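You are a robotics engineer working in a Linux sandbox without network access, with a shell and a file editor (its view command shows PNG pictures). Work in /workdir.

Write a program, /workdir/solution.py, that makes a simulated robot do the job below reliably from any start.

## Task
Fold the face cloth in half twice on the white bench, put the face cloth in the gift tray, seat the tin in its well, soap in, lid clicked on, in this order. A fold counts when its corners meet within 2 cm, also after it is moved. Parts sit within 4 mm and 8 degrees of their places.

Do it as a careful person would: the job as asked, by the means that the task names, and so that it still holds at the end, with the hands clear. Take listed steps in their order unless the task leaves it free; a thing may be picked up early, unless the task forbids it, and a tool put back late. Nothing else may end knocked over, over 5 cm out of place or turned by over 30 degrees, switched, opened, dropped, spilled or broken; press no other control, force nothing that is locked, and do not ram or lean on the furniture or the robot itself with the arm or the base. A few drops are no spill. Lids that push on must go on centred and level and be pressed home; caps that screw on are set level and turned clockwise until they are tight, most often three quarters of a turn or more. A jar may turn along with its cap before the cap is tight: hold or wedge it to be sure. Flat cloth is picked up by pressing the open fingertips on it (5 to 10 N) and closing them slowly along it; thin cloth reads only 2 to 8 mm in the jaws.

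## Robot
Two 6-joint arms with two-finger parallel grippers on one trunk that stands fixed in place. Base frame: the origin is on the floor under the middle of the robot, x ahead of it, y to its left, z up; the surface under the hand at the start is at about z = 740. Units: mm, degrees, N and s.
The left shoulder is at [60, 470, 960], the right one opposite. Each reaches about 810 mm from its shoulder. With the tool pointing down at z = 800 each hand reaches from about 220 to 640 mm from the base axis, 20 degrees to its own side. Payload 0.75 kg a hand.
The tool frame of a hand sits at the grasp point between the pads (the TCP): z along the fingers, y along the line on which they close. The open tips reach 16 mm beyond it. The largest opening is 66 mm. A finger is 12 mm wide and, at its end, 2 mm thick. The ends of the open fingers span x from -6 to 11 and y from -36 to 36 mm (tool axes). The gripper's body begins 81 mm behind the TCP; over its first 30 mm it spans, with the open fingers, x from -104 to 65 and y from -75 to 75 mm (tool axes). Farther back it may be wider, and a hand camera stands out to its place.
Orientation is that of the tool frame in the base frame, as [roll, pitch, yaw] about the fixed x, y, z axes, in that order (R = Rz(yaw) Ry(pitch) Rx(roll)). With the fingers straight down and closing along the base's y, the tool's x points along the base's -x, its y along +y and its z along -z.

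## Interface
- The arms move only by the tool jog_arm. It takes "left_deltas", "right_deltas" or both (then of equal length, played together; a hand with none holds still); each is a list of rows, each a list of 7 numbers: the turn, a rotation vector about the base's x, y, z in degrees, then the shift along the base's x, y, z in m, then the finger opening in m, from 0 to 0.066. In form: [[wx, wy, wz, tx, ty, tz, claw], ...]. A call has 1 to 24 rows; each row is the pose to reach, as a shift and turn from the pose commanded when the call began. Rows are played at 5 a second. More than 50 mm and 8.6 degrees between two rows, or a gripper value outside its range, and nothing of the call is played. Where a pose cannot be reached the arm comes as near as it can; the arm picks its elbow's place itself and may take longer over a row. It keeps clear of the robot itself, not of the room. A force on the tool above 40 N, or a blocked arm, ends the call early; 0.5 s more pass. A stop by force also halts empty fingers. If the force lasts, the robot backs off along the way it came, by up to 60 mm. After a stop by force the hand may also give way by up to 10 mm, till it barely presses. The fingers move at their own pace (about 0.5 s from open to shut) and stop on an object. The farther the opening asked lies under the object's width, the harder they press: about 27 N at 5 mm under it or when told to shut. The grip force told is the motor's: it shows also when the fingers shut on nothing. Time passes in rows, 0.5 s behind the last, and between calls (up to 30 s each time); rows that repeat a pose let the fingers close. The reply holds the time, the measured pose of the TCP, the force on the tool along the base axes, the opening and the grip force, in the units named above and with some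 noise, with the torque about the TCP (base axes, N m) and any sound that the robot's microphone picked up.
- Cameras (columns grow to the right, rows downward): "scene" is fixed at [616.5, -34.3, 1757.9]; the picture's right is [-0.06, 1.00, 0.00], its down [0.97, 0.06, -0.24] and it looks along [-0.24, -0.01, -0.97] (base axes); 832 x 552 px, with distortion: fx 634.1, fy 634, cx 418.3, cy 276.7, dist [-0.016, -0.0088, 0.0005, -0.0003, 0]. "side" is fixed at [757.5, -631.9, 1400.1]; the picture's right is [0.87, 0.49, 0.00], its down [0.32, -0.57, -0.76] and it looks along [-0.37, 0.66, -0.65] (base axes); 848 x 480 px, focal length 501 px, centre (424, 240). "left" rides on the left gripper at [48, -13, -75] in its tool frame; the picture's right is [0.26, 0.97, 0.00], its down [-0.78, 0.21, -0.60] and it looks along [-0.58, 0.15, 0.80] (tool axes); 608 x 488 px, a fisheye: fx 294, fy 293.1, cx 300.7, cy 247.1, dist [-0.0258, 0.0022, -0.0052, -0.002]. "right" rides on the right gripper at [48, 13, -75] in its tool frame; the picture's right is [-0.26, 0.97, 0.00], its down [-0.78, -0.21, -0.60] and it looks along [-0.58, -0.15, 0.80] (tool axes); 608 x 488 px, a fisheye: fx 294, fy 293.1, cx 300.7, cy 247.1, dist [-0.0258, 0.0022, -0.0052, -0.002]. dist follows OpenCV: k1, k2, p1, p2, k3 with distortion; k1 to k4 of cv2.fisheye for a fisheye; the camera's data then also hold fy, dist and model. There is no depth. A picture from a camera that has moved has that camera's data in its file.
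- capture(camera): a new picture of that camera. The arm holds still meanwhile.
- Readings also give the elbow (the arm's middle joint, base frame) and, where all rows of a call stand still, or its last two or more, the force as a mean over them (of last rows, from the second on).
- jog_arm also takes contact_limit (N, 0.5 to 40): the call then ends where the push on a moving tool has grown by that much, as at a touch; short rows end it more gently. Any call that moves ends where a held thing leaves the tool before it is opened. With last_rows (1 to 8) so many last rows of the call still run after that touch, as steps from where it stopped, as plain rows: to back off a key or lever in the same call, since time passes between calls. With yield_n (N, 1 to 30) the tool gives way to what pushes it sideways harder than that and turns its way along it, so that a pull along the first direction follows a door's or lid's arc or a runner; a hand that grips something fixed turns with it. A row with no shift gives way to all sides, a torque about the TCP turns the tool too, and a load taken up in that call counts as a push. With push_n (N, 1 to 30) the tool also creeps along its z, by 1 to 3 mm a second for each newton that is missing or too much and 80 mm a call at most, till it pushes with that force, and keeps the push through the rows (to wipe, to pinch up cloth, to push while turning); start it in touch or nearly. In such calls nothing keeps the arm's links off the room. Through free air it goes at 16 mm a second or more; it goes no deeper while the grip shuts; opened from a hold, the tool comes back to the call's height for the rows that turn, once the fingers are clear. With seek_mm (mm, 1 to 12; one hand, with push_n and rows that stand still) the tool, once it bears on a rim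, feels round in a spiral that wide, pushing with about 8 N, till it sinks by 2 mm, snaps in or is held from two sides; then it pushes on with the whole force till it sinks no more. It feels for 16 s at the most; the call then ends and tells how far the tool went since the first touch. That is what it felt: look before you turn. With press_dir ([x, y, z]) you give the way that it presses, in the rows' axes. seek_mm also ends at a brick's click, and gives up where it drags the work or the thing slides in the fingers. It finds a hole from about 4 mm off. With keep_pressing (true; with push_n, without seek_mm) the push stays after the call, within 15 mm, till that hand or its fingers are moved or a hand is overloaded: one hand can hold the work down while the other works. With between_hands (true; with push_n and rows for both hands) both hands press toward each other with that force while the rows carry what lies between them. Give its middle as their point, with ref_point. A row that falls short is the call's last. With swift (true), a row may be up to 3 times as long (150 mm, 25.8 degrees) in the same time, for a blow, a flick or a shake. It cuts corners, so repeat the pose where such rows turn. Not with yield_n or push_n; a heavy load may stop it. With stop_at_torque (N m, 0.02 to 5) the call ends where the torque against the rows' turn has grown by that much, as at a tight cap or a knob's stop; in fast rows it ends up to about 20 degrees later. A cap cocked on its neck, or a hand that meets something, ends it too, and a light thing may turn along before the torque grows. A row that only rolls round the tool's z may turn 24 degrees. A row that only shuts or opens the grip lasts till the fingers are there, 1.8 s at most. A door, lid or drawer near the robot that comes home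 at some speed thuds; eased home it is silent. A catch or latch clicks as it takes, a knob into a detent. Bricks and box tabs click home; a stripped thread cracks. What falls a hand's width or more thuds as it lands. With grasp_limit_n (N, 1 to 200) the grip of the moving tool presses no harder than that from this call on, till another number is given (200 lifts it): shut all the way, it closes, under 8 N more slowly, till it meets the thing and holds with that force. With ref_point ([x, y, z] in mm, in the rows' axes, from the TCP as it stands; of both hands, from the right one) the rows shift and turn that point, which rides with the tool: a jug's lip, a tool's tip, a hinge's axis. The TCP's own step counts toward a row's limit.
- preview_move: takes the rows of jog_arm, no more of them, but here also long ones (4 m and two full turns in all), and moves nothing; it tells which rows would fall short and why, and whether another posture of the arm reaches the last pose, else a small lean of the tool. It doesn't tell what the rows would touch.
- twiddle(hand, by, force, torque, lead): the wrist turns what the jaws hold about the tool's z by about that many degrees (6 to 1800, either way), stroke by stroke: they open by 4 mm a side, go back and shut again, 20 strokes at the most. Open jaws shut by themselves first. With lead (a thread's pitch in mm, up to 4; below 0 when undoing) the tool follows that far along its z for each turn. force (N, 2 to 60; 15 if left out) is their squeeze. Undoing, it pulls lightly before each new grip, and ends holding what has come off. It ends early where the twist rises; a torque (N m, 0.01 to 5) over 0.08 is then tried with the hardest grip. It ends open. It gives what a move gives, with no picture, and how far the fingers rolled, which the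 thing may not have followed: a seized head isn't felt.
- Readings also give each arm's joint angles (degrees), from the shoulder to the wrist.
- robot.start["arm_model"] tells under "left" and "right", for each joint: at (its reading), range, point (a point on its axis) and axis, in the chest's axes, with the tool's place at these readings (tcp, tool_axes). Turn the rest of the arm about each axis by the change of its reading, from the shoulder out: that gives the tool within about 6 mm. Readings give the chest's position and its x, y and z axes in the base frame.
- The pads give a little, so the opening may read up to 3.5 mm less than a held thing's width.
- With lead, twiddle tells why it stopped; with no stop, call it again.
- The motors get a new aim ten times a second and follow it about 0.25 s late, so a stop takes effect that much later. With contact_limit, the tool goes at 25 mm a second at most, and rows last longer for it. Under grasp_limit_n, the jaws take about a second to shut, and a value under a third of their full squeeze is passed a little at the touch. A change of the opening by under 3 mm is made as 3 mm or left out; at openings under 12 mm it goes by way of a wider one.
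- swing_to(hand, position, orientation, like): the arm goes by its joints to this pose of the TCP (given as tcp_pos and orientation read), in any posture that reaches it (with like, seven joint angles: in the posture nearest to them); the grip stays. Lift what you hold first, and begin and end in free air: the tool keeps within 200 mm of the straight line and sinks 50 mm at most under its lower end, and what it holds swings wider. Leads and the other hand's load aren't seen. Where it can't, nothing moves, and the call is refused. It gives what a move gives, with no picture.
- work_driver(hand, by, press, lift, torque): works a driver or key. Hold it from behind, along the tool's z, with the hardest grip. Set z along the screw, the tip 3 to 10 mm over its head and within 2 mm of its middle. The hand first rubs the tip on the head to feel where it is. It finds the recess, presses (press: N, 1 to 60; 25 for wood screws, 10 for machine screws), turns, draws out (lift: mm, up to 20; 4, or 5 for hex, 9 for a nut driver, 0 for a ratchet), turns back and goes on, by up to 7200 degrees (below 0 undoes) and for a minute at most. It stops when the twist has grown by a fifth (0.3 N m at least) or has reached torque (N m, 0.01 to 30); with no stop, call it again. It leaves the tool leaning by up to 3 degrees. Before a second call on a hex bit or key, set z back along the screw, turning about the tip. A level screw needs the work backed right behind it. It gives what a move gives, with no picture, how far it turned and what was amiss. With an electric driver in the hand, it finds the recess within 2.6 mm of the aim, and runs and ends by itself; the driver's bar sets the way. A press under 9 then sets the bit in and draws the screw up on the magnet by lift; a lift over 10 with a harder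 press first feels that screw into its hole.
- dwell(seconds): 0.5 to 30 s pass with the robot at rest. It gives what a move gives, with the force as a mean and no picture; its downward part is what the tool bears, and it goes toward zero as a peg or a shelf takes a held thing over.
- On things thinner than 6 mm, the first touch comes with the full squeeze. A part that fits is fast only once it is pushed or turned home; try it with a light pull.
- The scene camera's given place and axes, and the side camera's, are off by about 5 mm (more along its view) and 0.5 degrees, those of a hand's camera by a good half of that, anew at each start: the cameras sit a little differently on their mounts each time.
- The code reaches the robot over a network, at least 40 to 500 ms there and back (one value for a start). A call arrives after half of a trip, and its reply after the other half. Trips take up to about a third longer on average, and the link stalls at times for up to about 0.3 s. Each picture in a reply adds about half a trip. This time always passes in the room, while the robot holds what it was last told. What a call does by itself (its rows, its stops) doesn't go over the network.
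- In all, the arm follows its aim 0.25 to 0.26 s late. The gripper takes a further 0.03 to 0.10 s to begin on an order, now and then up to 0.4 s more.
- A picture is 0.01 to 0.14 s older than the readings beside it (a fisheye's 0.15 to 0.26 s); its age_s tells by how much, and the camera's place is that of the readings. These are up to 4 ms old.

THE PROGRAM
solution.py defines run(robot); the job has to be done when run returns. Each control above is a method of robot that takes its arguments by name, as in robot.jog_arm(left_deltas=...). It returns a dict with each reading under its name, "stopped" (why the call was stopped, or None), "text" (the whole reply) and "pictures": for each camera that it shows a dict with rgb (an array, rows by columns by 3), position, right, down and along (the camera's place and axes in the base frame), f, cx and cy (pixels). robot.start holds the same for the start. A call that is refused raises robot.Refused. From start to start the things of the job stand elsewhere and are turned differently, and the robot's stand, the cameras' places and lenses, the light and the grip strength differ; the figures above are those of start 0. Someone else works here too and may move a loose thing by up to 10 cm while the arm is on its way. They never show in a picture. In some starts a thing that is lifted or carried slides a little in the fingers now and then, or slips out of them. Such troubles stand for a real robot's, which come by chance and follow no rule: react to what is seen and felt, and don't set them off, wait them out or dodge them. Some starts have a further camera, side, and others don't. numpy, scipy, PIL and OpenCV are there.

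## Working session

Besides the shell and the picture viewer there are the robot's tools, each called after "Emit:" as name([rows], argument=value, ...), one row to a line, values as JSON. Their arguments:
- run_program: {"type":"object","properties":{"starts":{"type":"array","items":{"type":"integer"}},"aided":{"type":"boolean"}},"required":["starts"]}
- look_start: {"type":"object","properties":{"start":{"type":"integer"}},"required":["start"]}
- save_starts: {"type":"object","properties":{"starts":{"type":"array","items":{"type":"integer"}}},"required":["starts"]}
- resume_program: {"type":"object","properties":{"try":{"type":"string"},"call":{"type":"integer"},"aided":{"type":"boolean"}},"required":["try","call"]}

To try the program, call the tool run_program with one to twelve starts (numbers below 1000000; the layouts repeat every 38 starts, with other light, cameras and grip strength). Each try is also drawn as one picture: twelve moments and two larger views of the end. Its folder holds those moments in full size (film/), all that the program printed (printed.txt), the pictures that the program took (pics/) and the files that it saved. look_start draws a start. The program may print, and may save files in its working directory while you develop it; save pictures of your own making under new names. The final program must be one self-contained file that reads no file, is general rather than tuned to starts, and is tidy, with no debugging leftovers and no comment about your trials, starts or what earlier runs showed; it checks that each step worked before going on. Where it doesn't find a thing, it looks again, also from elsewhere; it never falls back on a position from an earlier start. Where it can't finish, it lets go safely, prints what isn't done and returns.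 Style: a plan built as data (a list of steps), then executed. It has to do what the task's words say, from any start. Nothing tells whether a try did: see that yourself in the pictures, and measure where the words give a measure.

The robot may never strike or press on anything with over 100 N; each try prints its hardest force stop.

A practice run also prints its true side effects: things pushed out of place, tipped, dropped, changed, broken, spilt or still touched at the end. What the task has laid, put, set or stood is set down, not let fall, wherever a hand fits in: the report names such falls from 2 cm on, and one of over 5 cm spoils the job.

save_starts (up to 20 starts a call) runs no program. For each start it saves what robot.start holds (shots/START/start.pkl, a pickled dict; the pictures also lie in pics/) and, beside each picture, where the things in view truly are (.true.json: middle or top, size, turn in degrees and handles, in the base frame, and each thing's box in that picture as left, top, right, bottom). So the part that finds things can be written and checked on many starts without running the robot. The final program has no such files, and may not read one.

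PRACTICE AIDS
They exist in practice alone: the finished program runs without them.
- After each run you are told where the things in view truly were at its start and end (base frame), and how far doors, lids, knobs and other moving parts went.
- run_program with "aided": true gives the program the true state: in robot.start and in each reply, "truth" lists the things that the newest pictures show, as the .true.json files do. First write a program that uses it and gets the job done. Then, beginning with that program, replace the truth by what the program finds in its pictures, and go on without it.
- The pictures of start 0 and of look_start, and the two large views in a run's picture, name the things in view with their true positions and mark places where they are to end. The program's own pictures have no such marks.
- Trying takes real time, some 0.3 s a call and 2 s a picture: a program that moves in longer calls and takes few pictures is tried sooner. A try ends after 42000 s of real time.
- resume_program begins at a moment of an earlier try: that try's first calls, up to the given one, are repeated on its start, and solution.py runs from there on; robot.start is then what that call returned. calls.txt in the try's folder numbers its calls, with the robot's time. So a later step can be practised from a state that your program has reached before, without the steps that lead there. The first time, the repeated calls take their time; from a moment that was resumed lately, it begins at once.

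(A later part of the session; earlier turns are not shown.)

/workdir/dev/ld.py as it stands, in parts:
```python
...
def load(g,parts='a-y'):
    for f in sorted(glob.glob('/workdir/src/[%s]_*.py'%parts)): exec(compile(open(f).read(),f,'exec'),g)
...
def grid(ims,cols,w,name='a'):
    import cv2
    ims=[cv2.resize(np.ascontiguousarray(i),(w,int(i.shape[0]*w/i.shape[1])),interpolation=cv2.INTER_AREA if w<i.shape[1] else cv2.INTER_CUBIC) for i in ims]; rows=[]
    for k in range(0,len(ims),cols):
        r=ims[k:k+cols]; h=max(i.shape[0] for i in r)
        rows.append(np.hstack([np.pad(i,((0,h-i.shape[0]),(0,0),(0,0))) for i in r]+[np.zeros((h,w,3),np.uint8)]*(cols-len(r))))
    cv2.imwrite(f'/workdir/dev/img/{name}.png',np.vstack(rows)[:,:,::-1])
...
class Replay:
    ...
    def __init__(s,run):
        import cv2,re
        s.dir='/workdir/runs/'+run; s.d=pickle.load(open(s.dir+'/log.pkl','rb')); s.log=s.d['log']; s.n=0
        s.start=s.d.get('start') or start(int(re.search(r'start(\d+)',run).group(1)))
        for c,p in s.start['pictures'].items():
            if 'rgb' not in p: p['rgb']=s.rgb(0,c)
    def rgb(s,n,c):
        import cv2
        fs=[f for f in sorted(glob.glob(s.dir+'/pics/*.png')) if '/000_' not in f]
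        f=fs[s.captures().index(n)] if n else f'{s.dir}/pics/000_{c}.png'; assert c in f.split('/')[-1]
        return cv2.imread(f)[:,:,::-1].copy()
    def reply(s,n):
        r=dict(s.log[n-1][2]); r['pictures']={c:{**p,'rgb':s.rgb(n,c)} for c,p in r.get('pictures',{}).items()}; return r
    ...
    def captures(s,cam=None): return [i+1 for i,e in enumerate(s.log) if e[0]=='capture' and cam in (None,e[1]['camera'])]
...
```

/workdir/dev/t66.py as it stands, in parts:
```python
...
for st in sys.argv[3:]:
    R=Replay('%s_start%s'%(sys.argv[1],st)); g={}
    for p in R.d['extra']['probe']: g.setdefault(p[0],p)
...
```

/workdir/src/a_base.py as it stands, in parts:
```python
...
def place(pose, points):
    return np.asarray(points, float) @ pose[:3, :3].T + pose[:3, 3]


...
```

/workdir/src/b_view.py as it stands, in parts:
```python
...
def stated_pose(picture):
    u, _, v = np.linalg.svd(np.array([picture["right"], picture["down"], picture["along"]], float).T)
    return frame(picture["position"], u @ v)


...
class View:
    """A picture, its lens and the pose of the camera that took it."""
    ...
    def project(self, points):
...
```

```bash
cd /workdir && cat > dev/t69.py <<'E'
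from ld import *
load(globals()); ims=[]
tags=sys.argv[2].split(',')
for a in sys.argv[3:]:
    st,cyc=a.split('.'); R=Replay('%s_start%s'%(sys.argv[1],st)); pr=R.d['extra']['probe']; idx=[i for i,p in enumerate(pr) if p[0]=='fold2']+[len(pr)]; g={}
    for p in pr[idx[int(cyc)]:idx[int(cyc)+1]]: g.setdefault(p[0],p)
    for t in tags:
        t,*cam=t.split(':'); cam=cam[0] if cam else 'left'; p=g[t]
        n=[m for m in R.captures(cam) if m<=p[1]] if cam!='scene' else [m for m in R.captures(cam) if m>p[1]][:1]
        if not n: ims.append(np.zeros((100,100,3),np.uint8)); continue
        im=(255*(R.rgb(n[-1],cam)/255.)**.7).astype(np.uint8)
        if cam in('left','right'): im=im[0:460,70:530].copy()
        else:
            pic=R.reply(n[-1])['pictures'][cam]; v=View(pic,stated_pose(pic)); q=v.project(place(p[5],(70,-70,0 if t!='hang3' else 130))).astype(int); r=75
            im=cv2.resize(np.pad(im,((r,r),(r,r),(0,0)))[q[1]:q[1]+2*r,q[0]:q[0]+2*r],(460,460),interpolation=cv2.INTER_CUBIC)
        cv2.putText(im,a+' '+t,(5,25),0,.9,(255,0,0),2); ims.append(im)
grid(ims,len(tags),1500//len(tags))
E
python3 dev/t69.py 029 hang3:side,hang3,down3,open3,carried,carried:scene 80.0 92.0 81.0 88.2 89.1
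```

```text
(no output)
```

```bash
cd /workdir; ls; ls src dev | head -150; wc -l src/*
```

```text
__pycache__
dev
pics
runs
shots
solution.py
src
start0
dev:
an1.py
an2.py
build.sh
camerr.py
e1.py
e2.py
e3.py
e4.py
f1.py
fing.py
fing2.py
g_fold_014.py
g_fold_025.py
g_fold_026.py
g_fold_028.py
g_fold_old.py
geo.py
h_pack_021.py
hooks.py
img
kin.py
layouts.txt
ld.py
lib0.py
lint.py
m10.py
m11.py
m4.py
m5.py
m6.py
m7.py
m8.py
m9.py
mock.py
mont.py
ov.py
pm.py
pm2.py
poseerr.pkl
sheet.py
t1.py
t10.py
t11.py
t12.py
t13.py
t14.py
t15.py
t16.py
t17.py
t18.py
t19.py
t2.py
t20.py
t21.py
t22.py
t23.py
t24.py
t25.py
t26.py
t27.py
t28.py
t29.py
t3.py
t30.py
t31.py
t32.py
t33.py
t4.py
t40.py
t41.py
t42.py
t43.py
t44.py
t45.py
t5.py
t50.py
t51.py
t52.py
t53.py
t54.py
t55.py
t56.py
t57.py
t58.py
t59.py
t6.py
t60.py
t61.py
t62.py
t63.py
t64.py
t65.py
t66.py
t67.py
t68.py
t69.py
t7.py
t8.py
t9.py
tab.py
tray1.py
x1.py
x10.py
x11.py
x12.py
x13.py
x14.py
x2.py
x3.py
x4.py
x5.py
x6.py
x7.py
x8.py
x9.py
zoom.py

src:
a_base.py
b_view.py
c_parts.py
d_cloth.py
e_arm.py
f_cal.py
g_fold.py
h_pack.py
y_plan.py
  111 src/a_base.py
  272 src/b_view.py
  113 src/c_parts.py
   95 src/d_cloth.py
  236 src/e_arm.py
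  147 src/f_cal.py
  271 src/g_fold.py
  303 src/h_pack.py
   39 src/y_plan.py
 1587 total
```

View /workdir/dev/img/a.png

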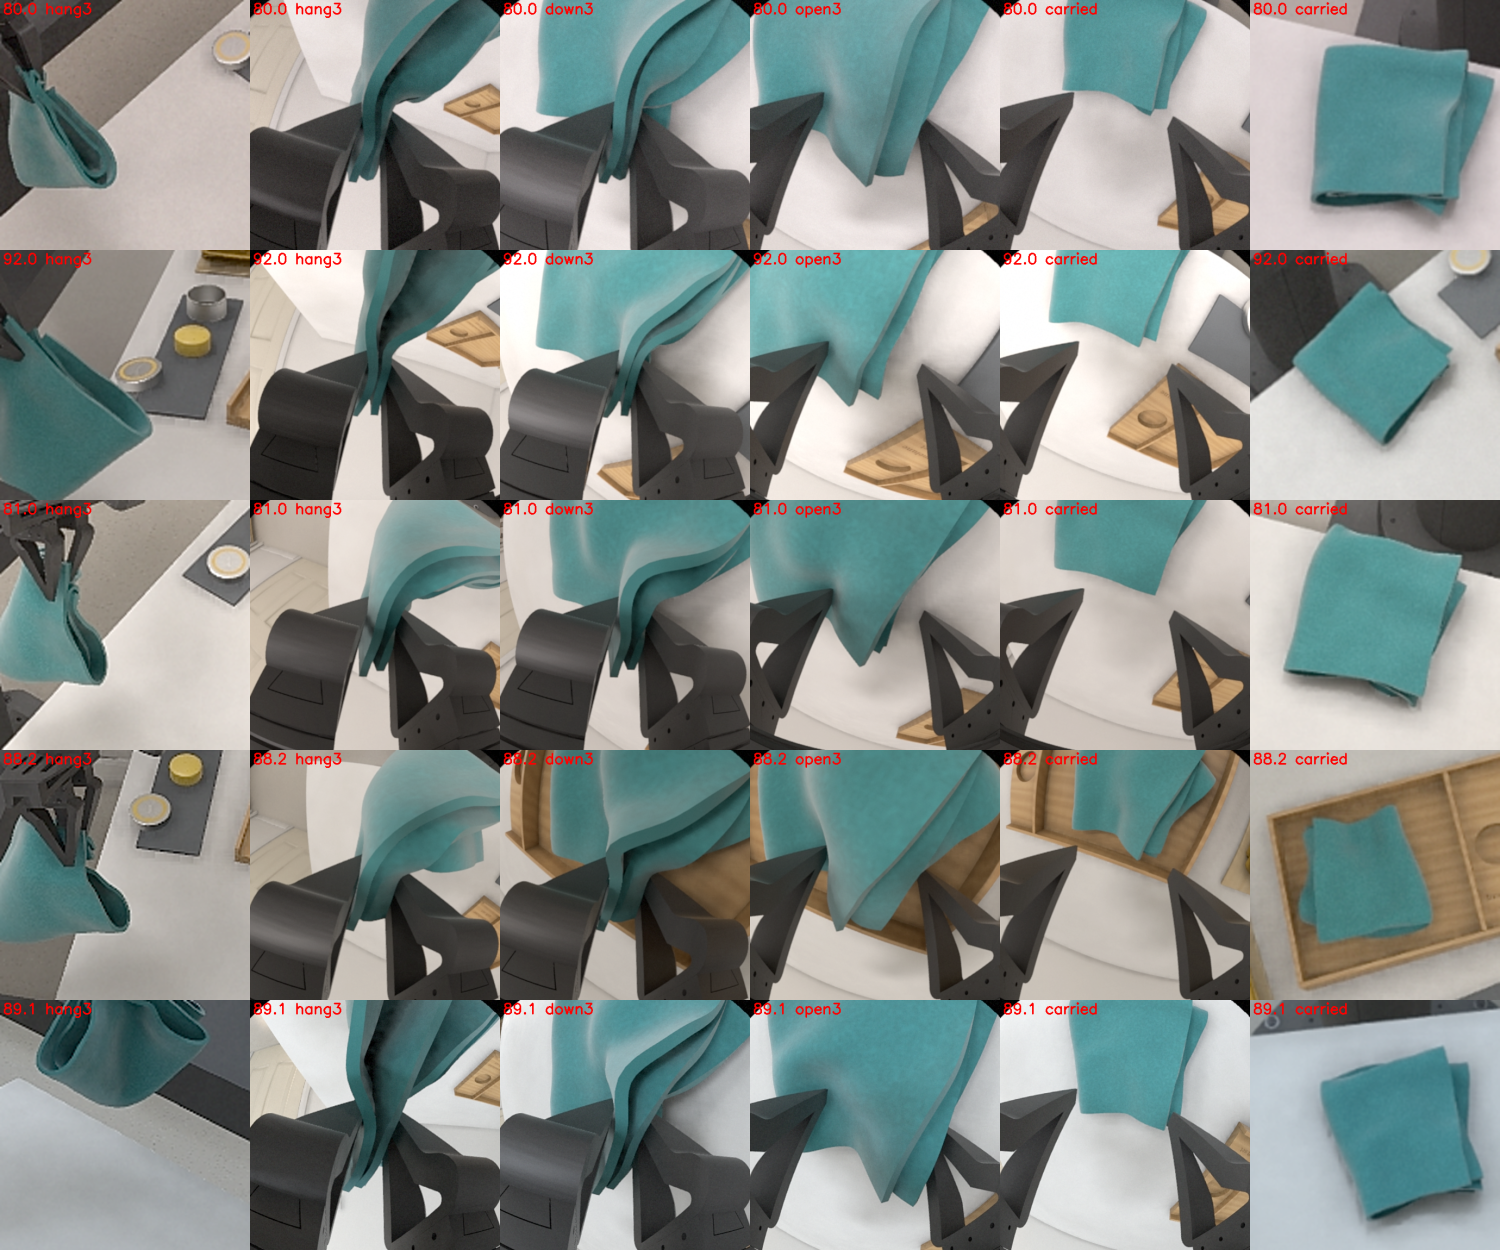

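```bash
cd /workdir; cat src/a_base.py src/e_arm.py
```

```text
"""Folds a face cloth twice, lays it in a gift tray and packs a soap tin beside it.

Lengths are in mm, angles in degrees and forces in N. A pose is a 4 x 4 matrix.
The world frame is the base frame, with its height tied to the bench top.
"""
import copy
from collections import namedtuple
from contextlib import suppress

import cv2
import numpy as np

BENCH = 740.0
WORK_AREA = (170.0, 930.0, -620.0, 640.0)   # x from, x to, y from, y to
UP = np.array([0.0, 0.0, 1.0])
HANDS = ("left", "right")
SIDE = {"left": 1, "right": -1}
EDGE_SLOPE = 0.008                          # least change per pixel that counts as an edge

OPEN = 66.0
FINGERTIPS = (5.5, 0.0, 16.0)               # in the tool frame
WRIST = (0.0, 0.0, -200.0)
REACH = 584.0                               # from shoulder to wrist
PLAY = np.array([0.2, 0.58, 0.44, 0.07, 0.09, 0.12])   # by how much each joint trails its command

# The tray in its own frame: x runs toward the end with the well.
TRAY_HALF = (151.0, 111.0)
TRAY_WALL, TRAY_HEIGHT, TRAY_FLOOR = 6.0, 28.0, 5.0
DIVIDER_X, BLOCK_HEIGHT = 70.0, 15.0
WELL_X, WELL_RADIUS = 112.0, 26.6
COMPARTMENT_X = -37.5
TIN_TOP = 33.0                              # above the bench, when seated
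TIN_BORE = 24.7                             # radius
LID_RISE = 3.2                              # of the lid's top above the tin's, when clicked on
LID_RING = (18.0, 22.0)                     # radii of the gold ring on the lid


class Trouble(Exception):
    """A step did not go as meant and has to be begun anew."""


# ---------------------------------------------------------------- geometry

def unit(vector):
    vector = np.asarray(vector, float)
    return vector / np.linalg.norm(vector, axis=-1, keepdims=True)


def heading(azimuth):
    return np.array([np.cos(np.radians(azimuth)), np.sin(np.radians(azimuth)), 0.0])


def azimuth_of(vector):
    return float(np.degrees(np.arctan2(vector[1], vector[0])))


def wrapped(angle):
    return (angle + 180.0) % 360.0 - 180.0


def level(point, height):
    return np.array([point[0], point[1], height], float)


def turn(vector):
    return cv2.Rodrigues(np.radians(np.asarray(vector, float)))[0]


def turn_vector(rotation):
    skew = (rotation - rotation.T)[[2, 0, 1], [1, 2, 0]] / 2
    sine = np.linalg.norm(skew)
    return skew * np.degrees(np.arctan2(sine, (np.trace(rotation) - 1) / 2)) / max(sine, 1e-12)


def frame(position=(0, 0, 0), rotation=np.eye(3)):
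    pose = np.eye(4)
    pose[:3, :3], pose[:3, 3] = rotation, position
    return pose


def inverse(pose):
    return frame(-pose[:3, 3] @ pose[:3, :3], pose[:3, :3].T)


def place(pose, points):
    return np.asarray(points, float) @ pose[:3, :3].T + pose[:3, 3]


def nudged(pose, step, pivot=None):
    """The pose shifted by step[:3] and turned by step[3:] about the pivot or its own origin."""
    pivot, rotation = pose[:3, 3] if pivot is None else pivot, turn(step[3:])
    return frame(pivot + rotation @ (pose[:3, 3] - pivot) + step[:3], rotation @ pose[:3, :3])


def moved(pose, shift):
    return frame(pose[:3, 3] + shift, pose[:3, :3])


def step_between(start, end):
    return np.r_[end[:3, 3] - start[:3, 3], turn_vector(end[:3, :3] @ start[:3, :3].T)]


def solve(misfit, guess, spread, scale, rounds=4):
    """Robust least squares for unknowns that are expected within spread of zero."""
    x, spread = np.array(guess, float), np.asarray(spread, float)
    for _ in range(rounds):
        error = misfit(x)
        slopes = np.array([(misfit(x + dx) - error) / 1e-3 for dx in np.eye(len(x)) * 1e-3])
        weighted = slopes / (1 + (error / scale) ** 2)
        x -= np.linalg.solve(weighted @ slopes.T + np.diag(spread ** -2.0), weighted @ error + x / spread ** 2)
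    return x


# ---------------------------------------------------------------- the arms

def tool_pose(target, azimuth, lean=0.0, roll=0.0, point=(0, 0, 0)):
    """Puts a point of the tool frame on the target, with the hand facing the azimuth.

    lean swings the fingertips forward about the line on which they close, roll swings them to the left.
    """
    rotation = turn(UP * azimuth) @ turn([roll, 0, 0]) @ turn([0, -lean, 0]) @ np.diag([-1.0, 1.0, -1.0])
    return frame(target - rotation @ np.asarray(point, float), rotation)


def waypoints(start, goals, step, swing):
    """Poses of each hand in equally many even steps from start through the goals."""
    poses = {hand: [] for hand in goals}
    for ends in zip(*goals.values()):
        ends = dict(zip(goals, ends))
        gaps = {hand: step_between(start[hand], ends[hand]) for hand in goals}
        count = int(max(max(np.linalg.norm(gap[:3]) / step, np.linalg.norm(gap[3:]) / swing) for gap in gaps.values())) + 1
        for hand in goals:
            poses[hand] += [nudged(start[hand], gaps[hand] * (k + 1) / count) for k in range(count)]
        start = ends
    return poses


class Arm:
    """An arm's joints, with what is learnt about where its tool and camera truly are."""

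    def __init__(self, hand, start):
        model = start["arm_model"][hand]
        chest = frame(start["chest position"], np.array(start["chest axes"], float).T)
        self.hand = hand
        self.moving = [i for i, axis in enumerate(model["axis"]) if np.any(axis)]
        self.rest = np.array(model["at"], float)[self.moving]
        self.limits = np.array(model["range"], float)[self.moving]
        self.points = place(chest, model["point"])[self.moving]
        self.axes = unit(np.array(model["axis"], float)[self.moving]) @ chest[:3, :3].T
        u, _, v = np.linalg.svd(np.array(model["tool_axes"], float).T)
        self.rest_pose = chest @ frame(model["tcp"], u @ v)
        self.shoulder = self.points[1]
        self.offsets, self.shift, self.lead = np.zeros(6), np.zeros(3), np.zeros(6)
        self.read(start)
        self.opening = float(np.clip(self.width, 0, OPEN))
        self.stated_mount = self.mount = inverse(self.forward(self.joints)[0]) @ stated_pose(start["pictures"][hand])

    def read(self, reply):
        self.joints = np.array(reply[self.hand + "_joint angles"], float)[self.moving]
        self.width = float(reply[self.hand + "_grip_width"])
        self.force = np.array(reply[self.hand + "_force"], float)
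        roll, pitch, yaw = reply[self.hand + "_orientation"]
        stated = frame(reply[self.hand + "_tcp_pos"], turn([0, 0, yaw]) @ turn([0, pitch, 0]) @ turn([roll, 0, 0]))
        self.joints = self.backward(stated, self.joints)

    def forward(self, joints):
        """The tool pose by the arm's model, and its change per degree of each joint."""
        chain, axes, points = np.eye(4), [], []
        for axis, point, angle in zip(self.axes, self.points, joints - self.rest):
            axes.append(chain[:3, :3] @ axis)
            points.append(place(chain, point))
            rotation = turn(axis * angle)
            chain = chain @ frame(point - rotation @ point, rotation)
        pose = chain @ self.rest_pose
        return pose, np.hstack([np.radians(np.cross(axes, pose[:3, 3] - points)), axes]).T

    def backward(self, pose, joints):
        for _ in range(25):
            reached, slopes = self.forward(joints)
            gap = step_between(reached, pose)
            if np.abs(gap).max() < 0.005:
                break
            joints = joints + np.clip(np.linalg.solve(slopes.T @ slopes + 1e-3 * np.eye(6), slopes.T @ gap), -15, 15)
        return joints

    def true_pose(self, joints):
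        return moved(self.forward(joints + self.offsets)[0], self.shift)

    @property
    def pose(self):
        return self.true_pose(self.joints)

    @property
    def tips(self):
        return place(self.pose, FINGERTIPS)

    def reaches(self, pose, spare=0.0):
        return np.linalg.norm(place(pose, WRIST) - self.shoulder) <= REACH - spare

    def toward(self, point):
        return azimuth_of(point - self.shoulder)

    def raised_to(self, height):
        """The present pose lifted to at least this height, and drawn in where the arm's length demands it."""
        pose = moved(self.pose, UP * max(0, height - self.pose[2, 3]))
        while not self.reaches(pose, -8):
            pose = moved(pose, -5 * heading(self.toward(pose[:3, 3])))
        return pose

    def least_lean(self, poses_at, least=0, most=45):
        """The smallest lean at which all the poses that poses_at(lean) lists are within reach."""
        for lean in range(least, most + 1):
            if all(self.reaches(pose) for pose in poses_at(lean)):
                return lean
        raise Trouble("out of the %s hand's reach" % self.hand)

    def margin(self, goals):
        """By how many degrees the joints stay clear of their stops, and the wrist of being straight, on the way."""
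        if not all(self.reaches(pose) for pose in goals):
            return -90.0
        joints = np.array([entry[1] for entry in self.commands(waypoints({0: self.pose}, {0: goals}, 60, 12)[0])])
        stops = np.minimum(joints - self.limits[:, 0], self.limits[:, 1] - joints).min()
        return min(2 * stops - 16, np.abs(joints[:, 4]).min() - 12)

    def commands(self, poses):
        """For each true pose: the command that leads every joint by its play, the joints and that lead."""
        joints, lead, plan = self.joints, self.lead, []
        for pose in poses:
            goal = self.backward(moved(pose, -self.shift), joints + self.offsets) - self.offsets
            joints, lead = goal, np.clip(lead + 12 * (goal - joints), -PLAY, PLAY)
            plan.append((self.forward(joints + lead)[0], joints, lead))
        return plan


class Rig:
    """The robot, moved and seen through in the true world frame."""

    def __init__(self, robot):
        self.robot = robot
        self.arms = {hand: Arm(hand, robot.start) for hand in HANDS}
        self.left, self.right = self.arms["left"], self.arms["right"]
        self.sounds = ""
        self.fixed = {name: stated_pose(picture) for name, picture in robot.start["pictures"].items() if name not in HANDS}

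    def jog(self, rows, **options):
        try:
            reply = self.robot.jog_arm(**{hand + "_deltas": rows[hand] for hand in rows}, **options)
        except self.robot.Refused as refusal:
            raise Trouble("move refused: %s" % refusal)
        for arm in self.arms.values():
            arm.read(reply)
        for hand in rows:
            self.arms[hand].opening = rows[hand][-1][6] * 1000
        self.sounds += str(reply.get("heard") or "")
        return reply

    def follow(self, goals, step=34.0, opening=None, hold=0, **options):
        """Takes the hands through their lists of poses. Only a move with a contact limit may end early."""
        poses = waypoints({hand: self.arms[hand].pose for hand in goals}, goals, step, 6.5)
        count = len(next(iter(poses.values())))
        plans = {hand: self.arms[hand].commands(poses[hand]) for hand in goals}
        before = {hand: self.arms[hand].forward(self.arms[hand].joints + self.arms[hand].lead)[0] for hand in goals}
        commands = waypoints(before, {hand: [entry[0] for entry in plans[hand]] for hand in goals}, 49.0, 8.4)
        for hand in goals:
            commands[hand] += commands[hand][-1:] * hold
        total = len(next(iter(commands.values())))
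        for first in range(0, total, 24):
            rows = {}
            for hand in goals:
                claw = (self.arms[hand].opening if opening is None else opening) / 1000
                steps = [step_between(before[hand], pose) for pose in commands[hand][first:first + 24]]
                rows[hand] = [[*map(float, gap[3:]), *map(float, gap[:3] / 1000), float(claw)] for gap in steps]
                before[hand] = commands[hand][first:first + 24][-1]
            reply = self.jog(rows, **options)
            if reply["stopped"]:
                break
        for hand in goals:
            _, joints, lead = plans[hand][count - 1]
            arm = self.arms[hand]
            arm.lead = np.clip(lead + (0 if reply["stopped"] else joints - arm.joints), -PLAY, PLAY)
        if reply["stopped"] and "contact_limit" not in options:
            raise Trouble("move stopped: %s" % reply["stopped"])
        return reply

    def trace(self, hand, poses, openings):
        """Plays one pose and one opening in each row."""
        arm = self.arms[hand]
        plan, before = arm.commands(poses), arm.forward(arm.joints + arm.lead)[0]
        for first in range(0, len(plan), 24):
            commands = [entry[0] for entry in plan[first:first + 24]]
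            steps = [step_between(before, command) for command in commands]
            self.jog({hand: [[*map(float, gap[3:]), *map(float, gap[:3] / 1000), float(opening / 1000)]
                             for gap, opening in zip(steps, openings[first:])]})
            before = commands[-1]
        arm.lead = plan[-1][2]

    def go(self, goals, within=3.0, tries=5, **options):
        """Follows the poses, then corrects until the hands are that close to the last ones."""
        self.follow(goals, **options)
        for _ in range(tries):
            off = {hand: poses[-1:] for hand, poses in goals.items() if self.distance(hand, poses[-1]) > within}
            if not off:
                return
            self.follow(off, hold=1)

    def settle(self, hand, pose, within=1.0, tries=4):
        """Comes down onto the pose with every joint running the same way each time, so that its play does not matter."""
        arm = self.arms[hand]
        above, goal = (entry[1] for entry in arm.commands([moved(pose, UP * 12), pose]))
        way = np.where(goal > above - 0.05, 1, -1)
        run_up = way * np.maximum(np.abs(goal - above), 2.8 * PLAY + 0.5)
        for _ in range(tries):
            self.follow({hand: [arm.true_pose(goal - run_up * share) for share in (1, 1, 0.7, 0.45, 0.25, 0.1, 0)]}, hold=2)
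            arm.lead = way * PLAY
            miss = arm.tips - place(pose, FINGERTIPS)
            if np.linalg.norm(miss * [1, 1, 0.6]) < within:
                break

    def distance(self, hand, pose):
        gap = step_between(self.arms[hand].pose, pose)
        return max(np.linalg.norm(gap[:3]), np.linalg.norm(gap[3:]))

    def grip(self, hands, opening, rows=2, **options):
        return self.jog({hand: [[0.0] * 6 + [opening / 1000]] * rows for hand in hands}, **options)

    def press(self, hand, force, openings):
        """Pushes down while the fingers go through the openings. The wrist gives outward under load, so the push is aimed inward."""
        arm = self.arms[hand]
        slant = np.radians(np.clip(75 - np.linalg.norm((arm.tips - arm.shoulder)[:2]) / 15, 0, 50))
        direction = -UP * np.cos(slant) - heading(arm.toward(arm.tips)) * np.sin(slant)
        for _ in range(4):
            reply = self.jog({hand: [[0.0] * 6 + [opening / 1000] for opening in openings]}, grasp_limit_n=200,
                             push_n=float(max(force * np.cos(slant), 1)), press_dir=direction.tolist())
            if "left the tool" not in str(reply["stopped"]):
                break
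            openings = openings[int(np.argmin(np.abs(np.subtract(openings, arm.width)))):]

    def look(self, camera, mask=True):
        picture = self.robot.capture(camera=camera)["pictures"][camera]
        if camera not in HANDS:
            return View(picture, self.fixed[camera])
        arm = self.arms[camera]
        arm.joints = arm.backward(stated_pose(picture) @ inverse(arm.stated_mount), arm.joints)
        view = View(picture, arm.pose @ arm.mount)
        for body in finger_bodies(arm.width) if mask else ():
            view.hide(place(arm.pose, body))
        return view
```

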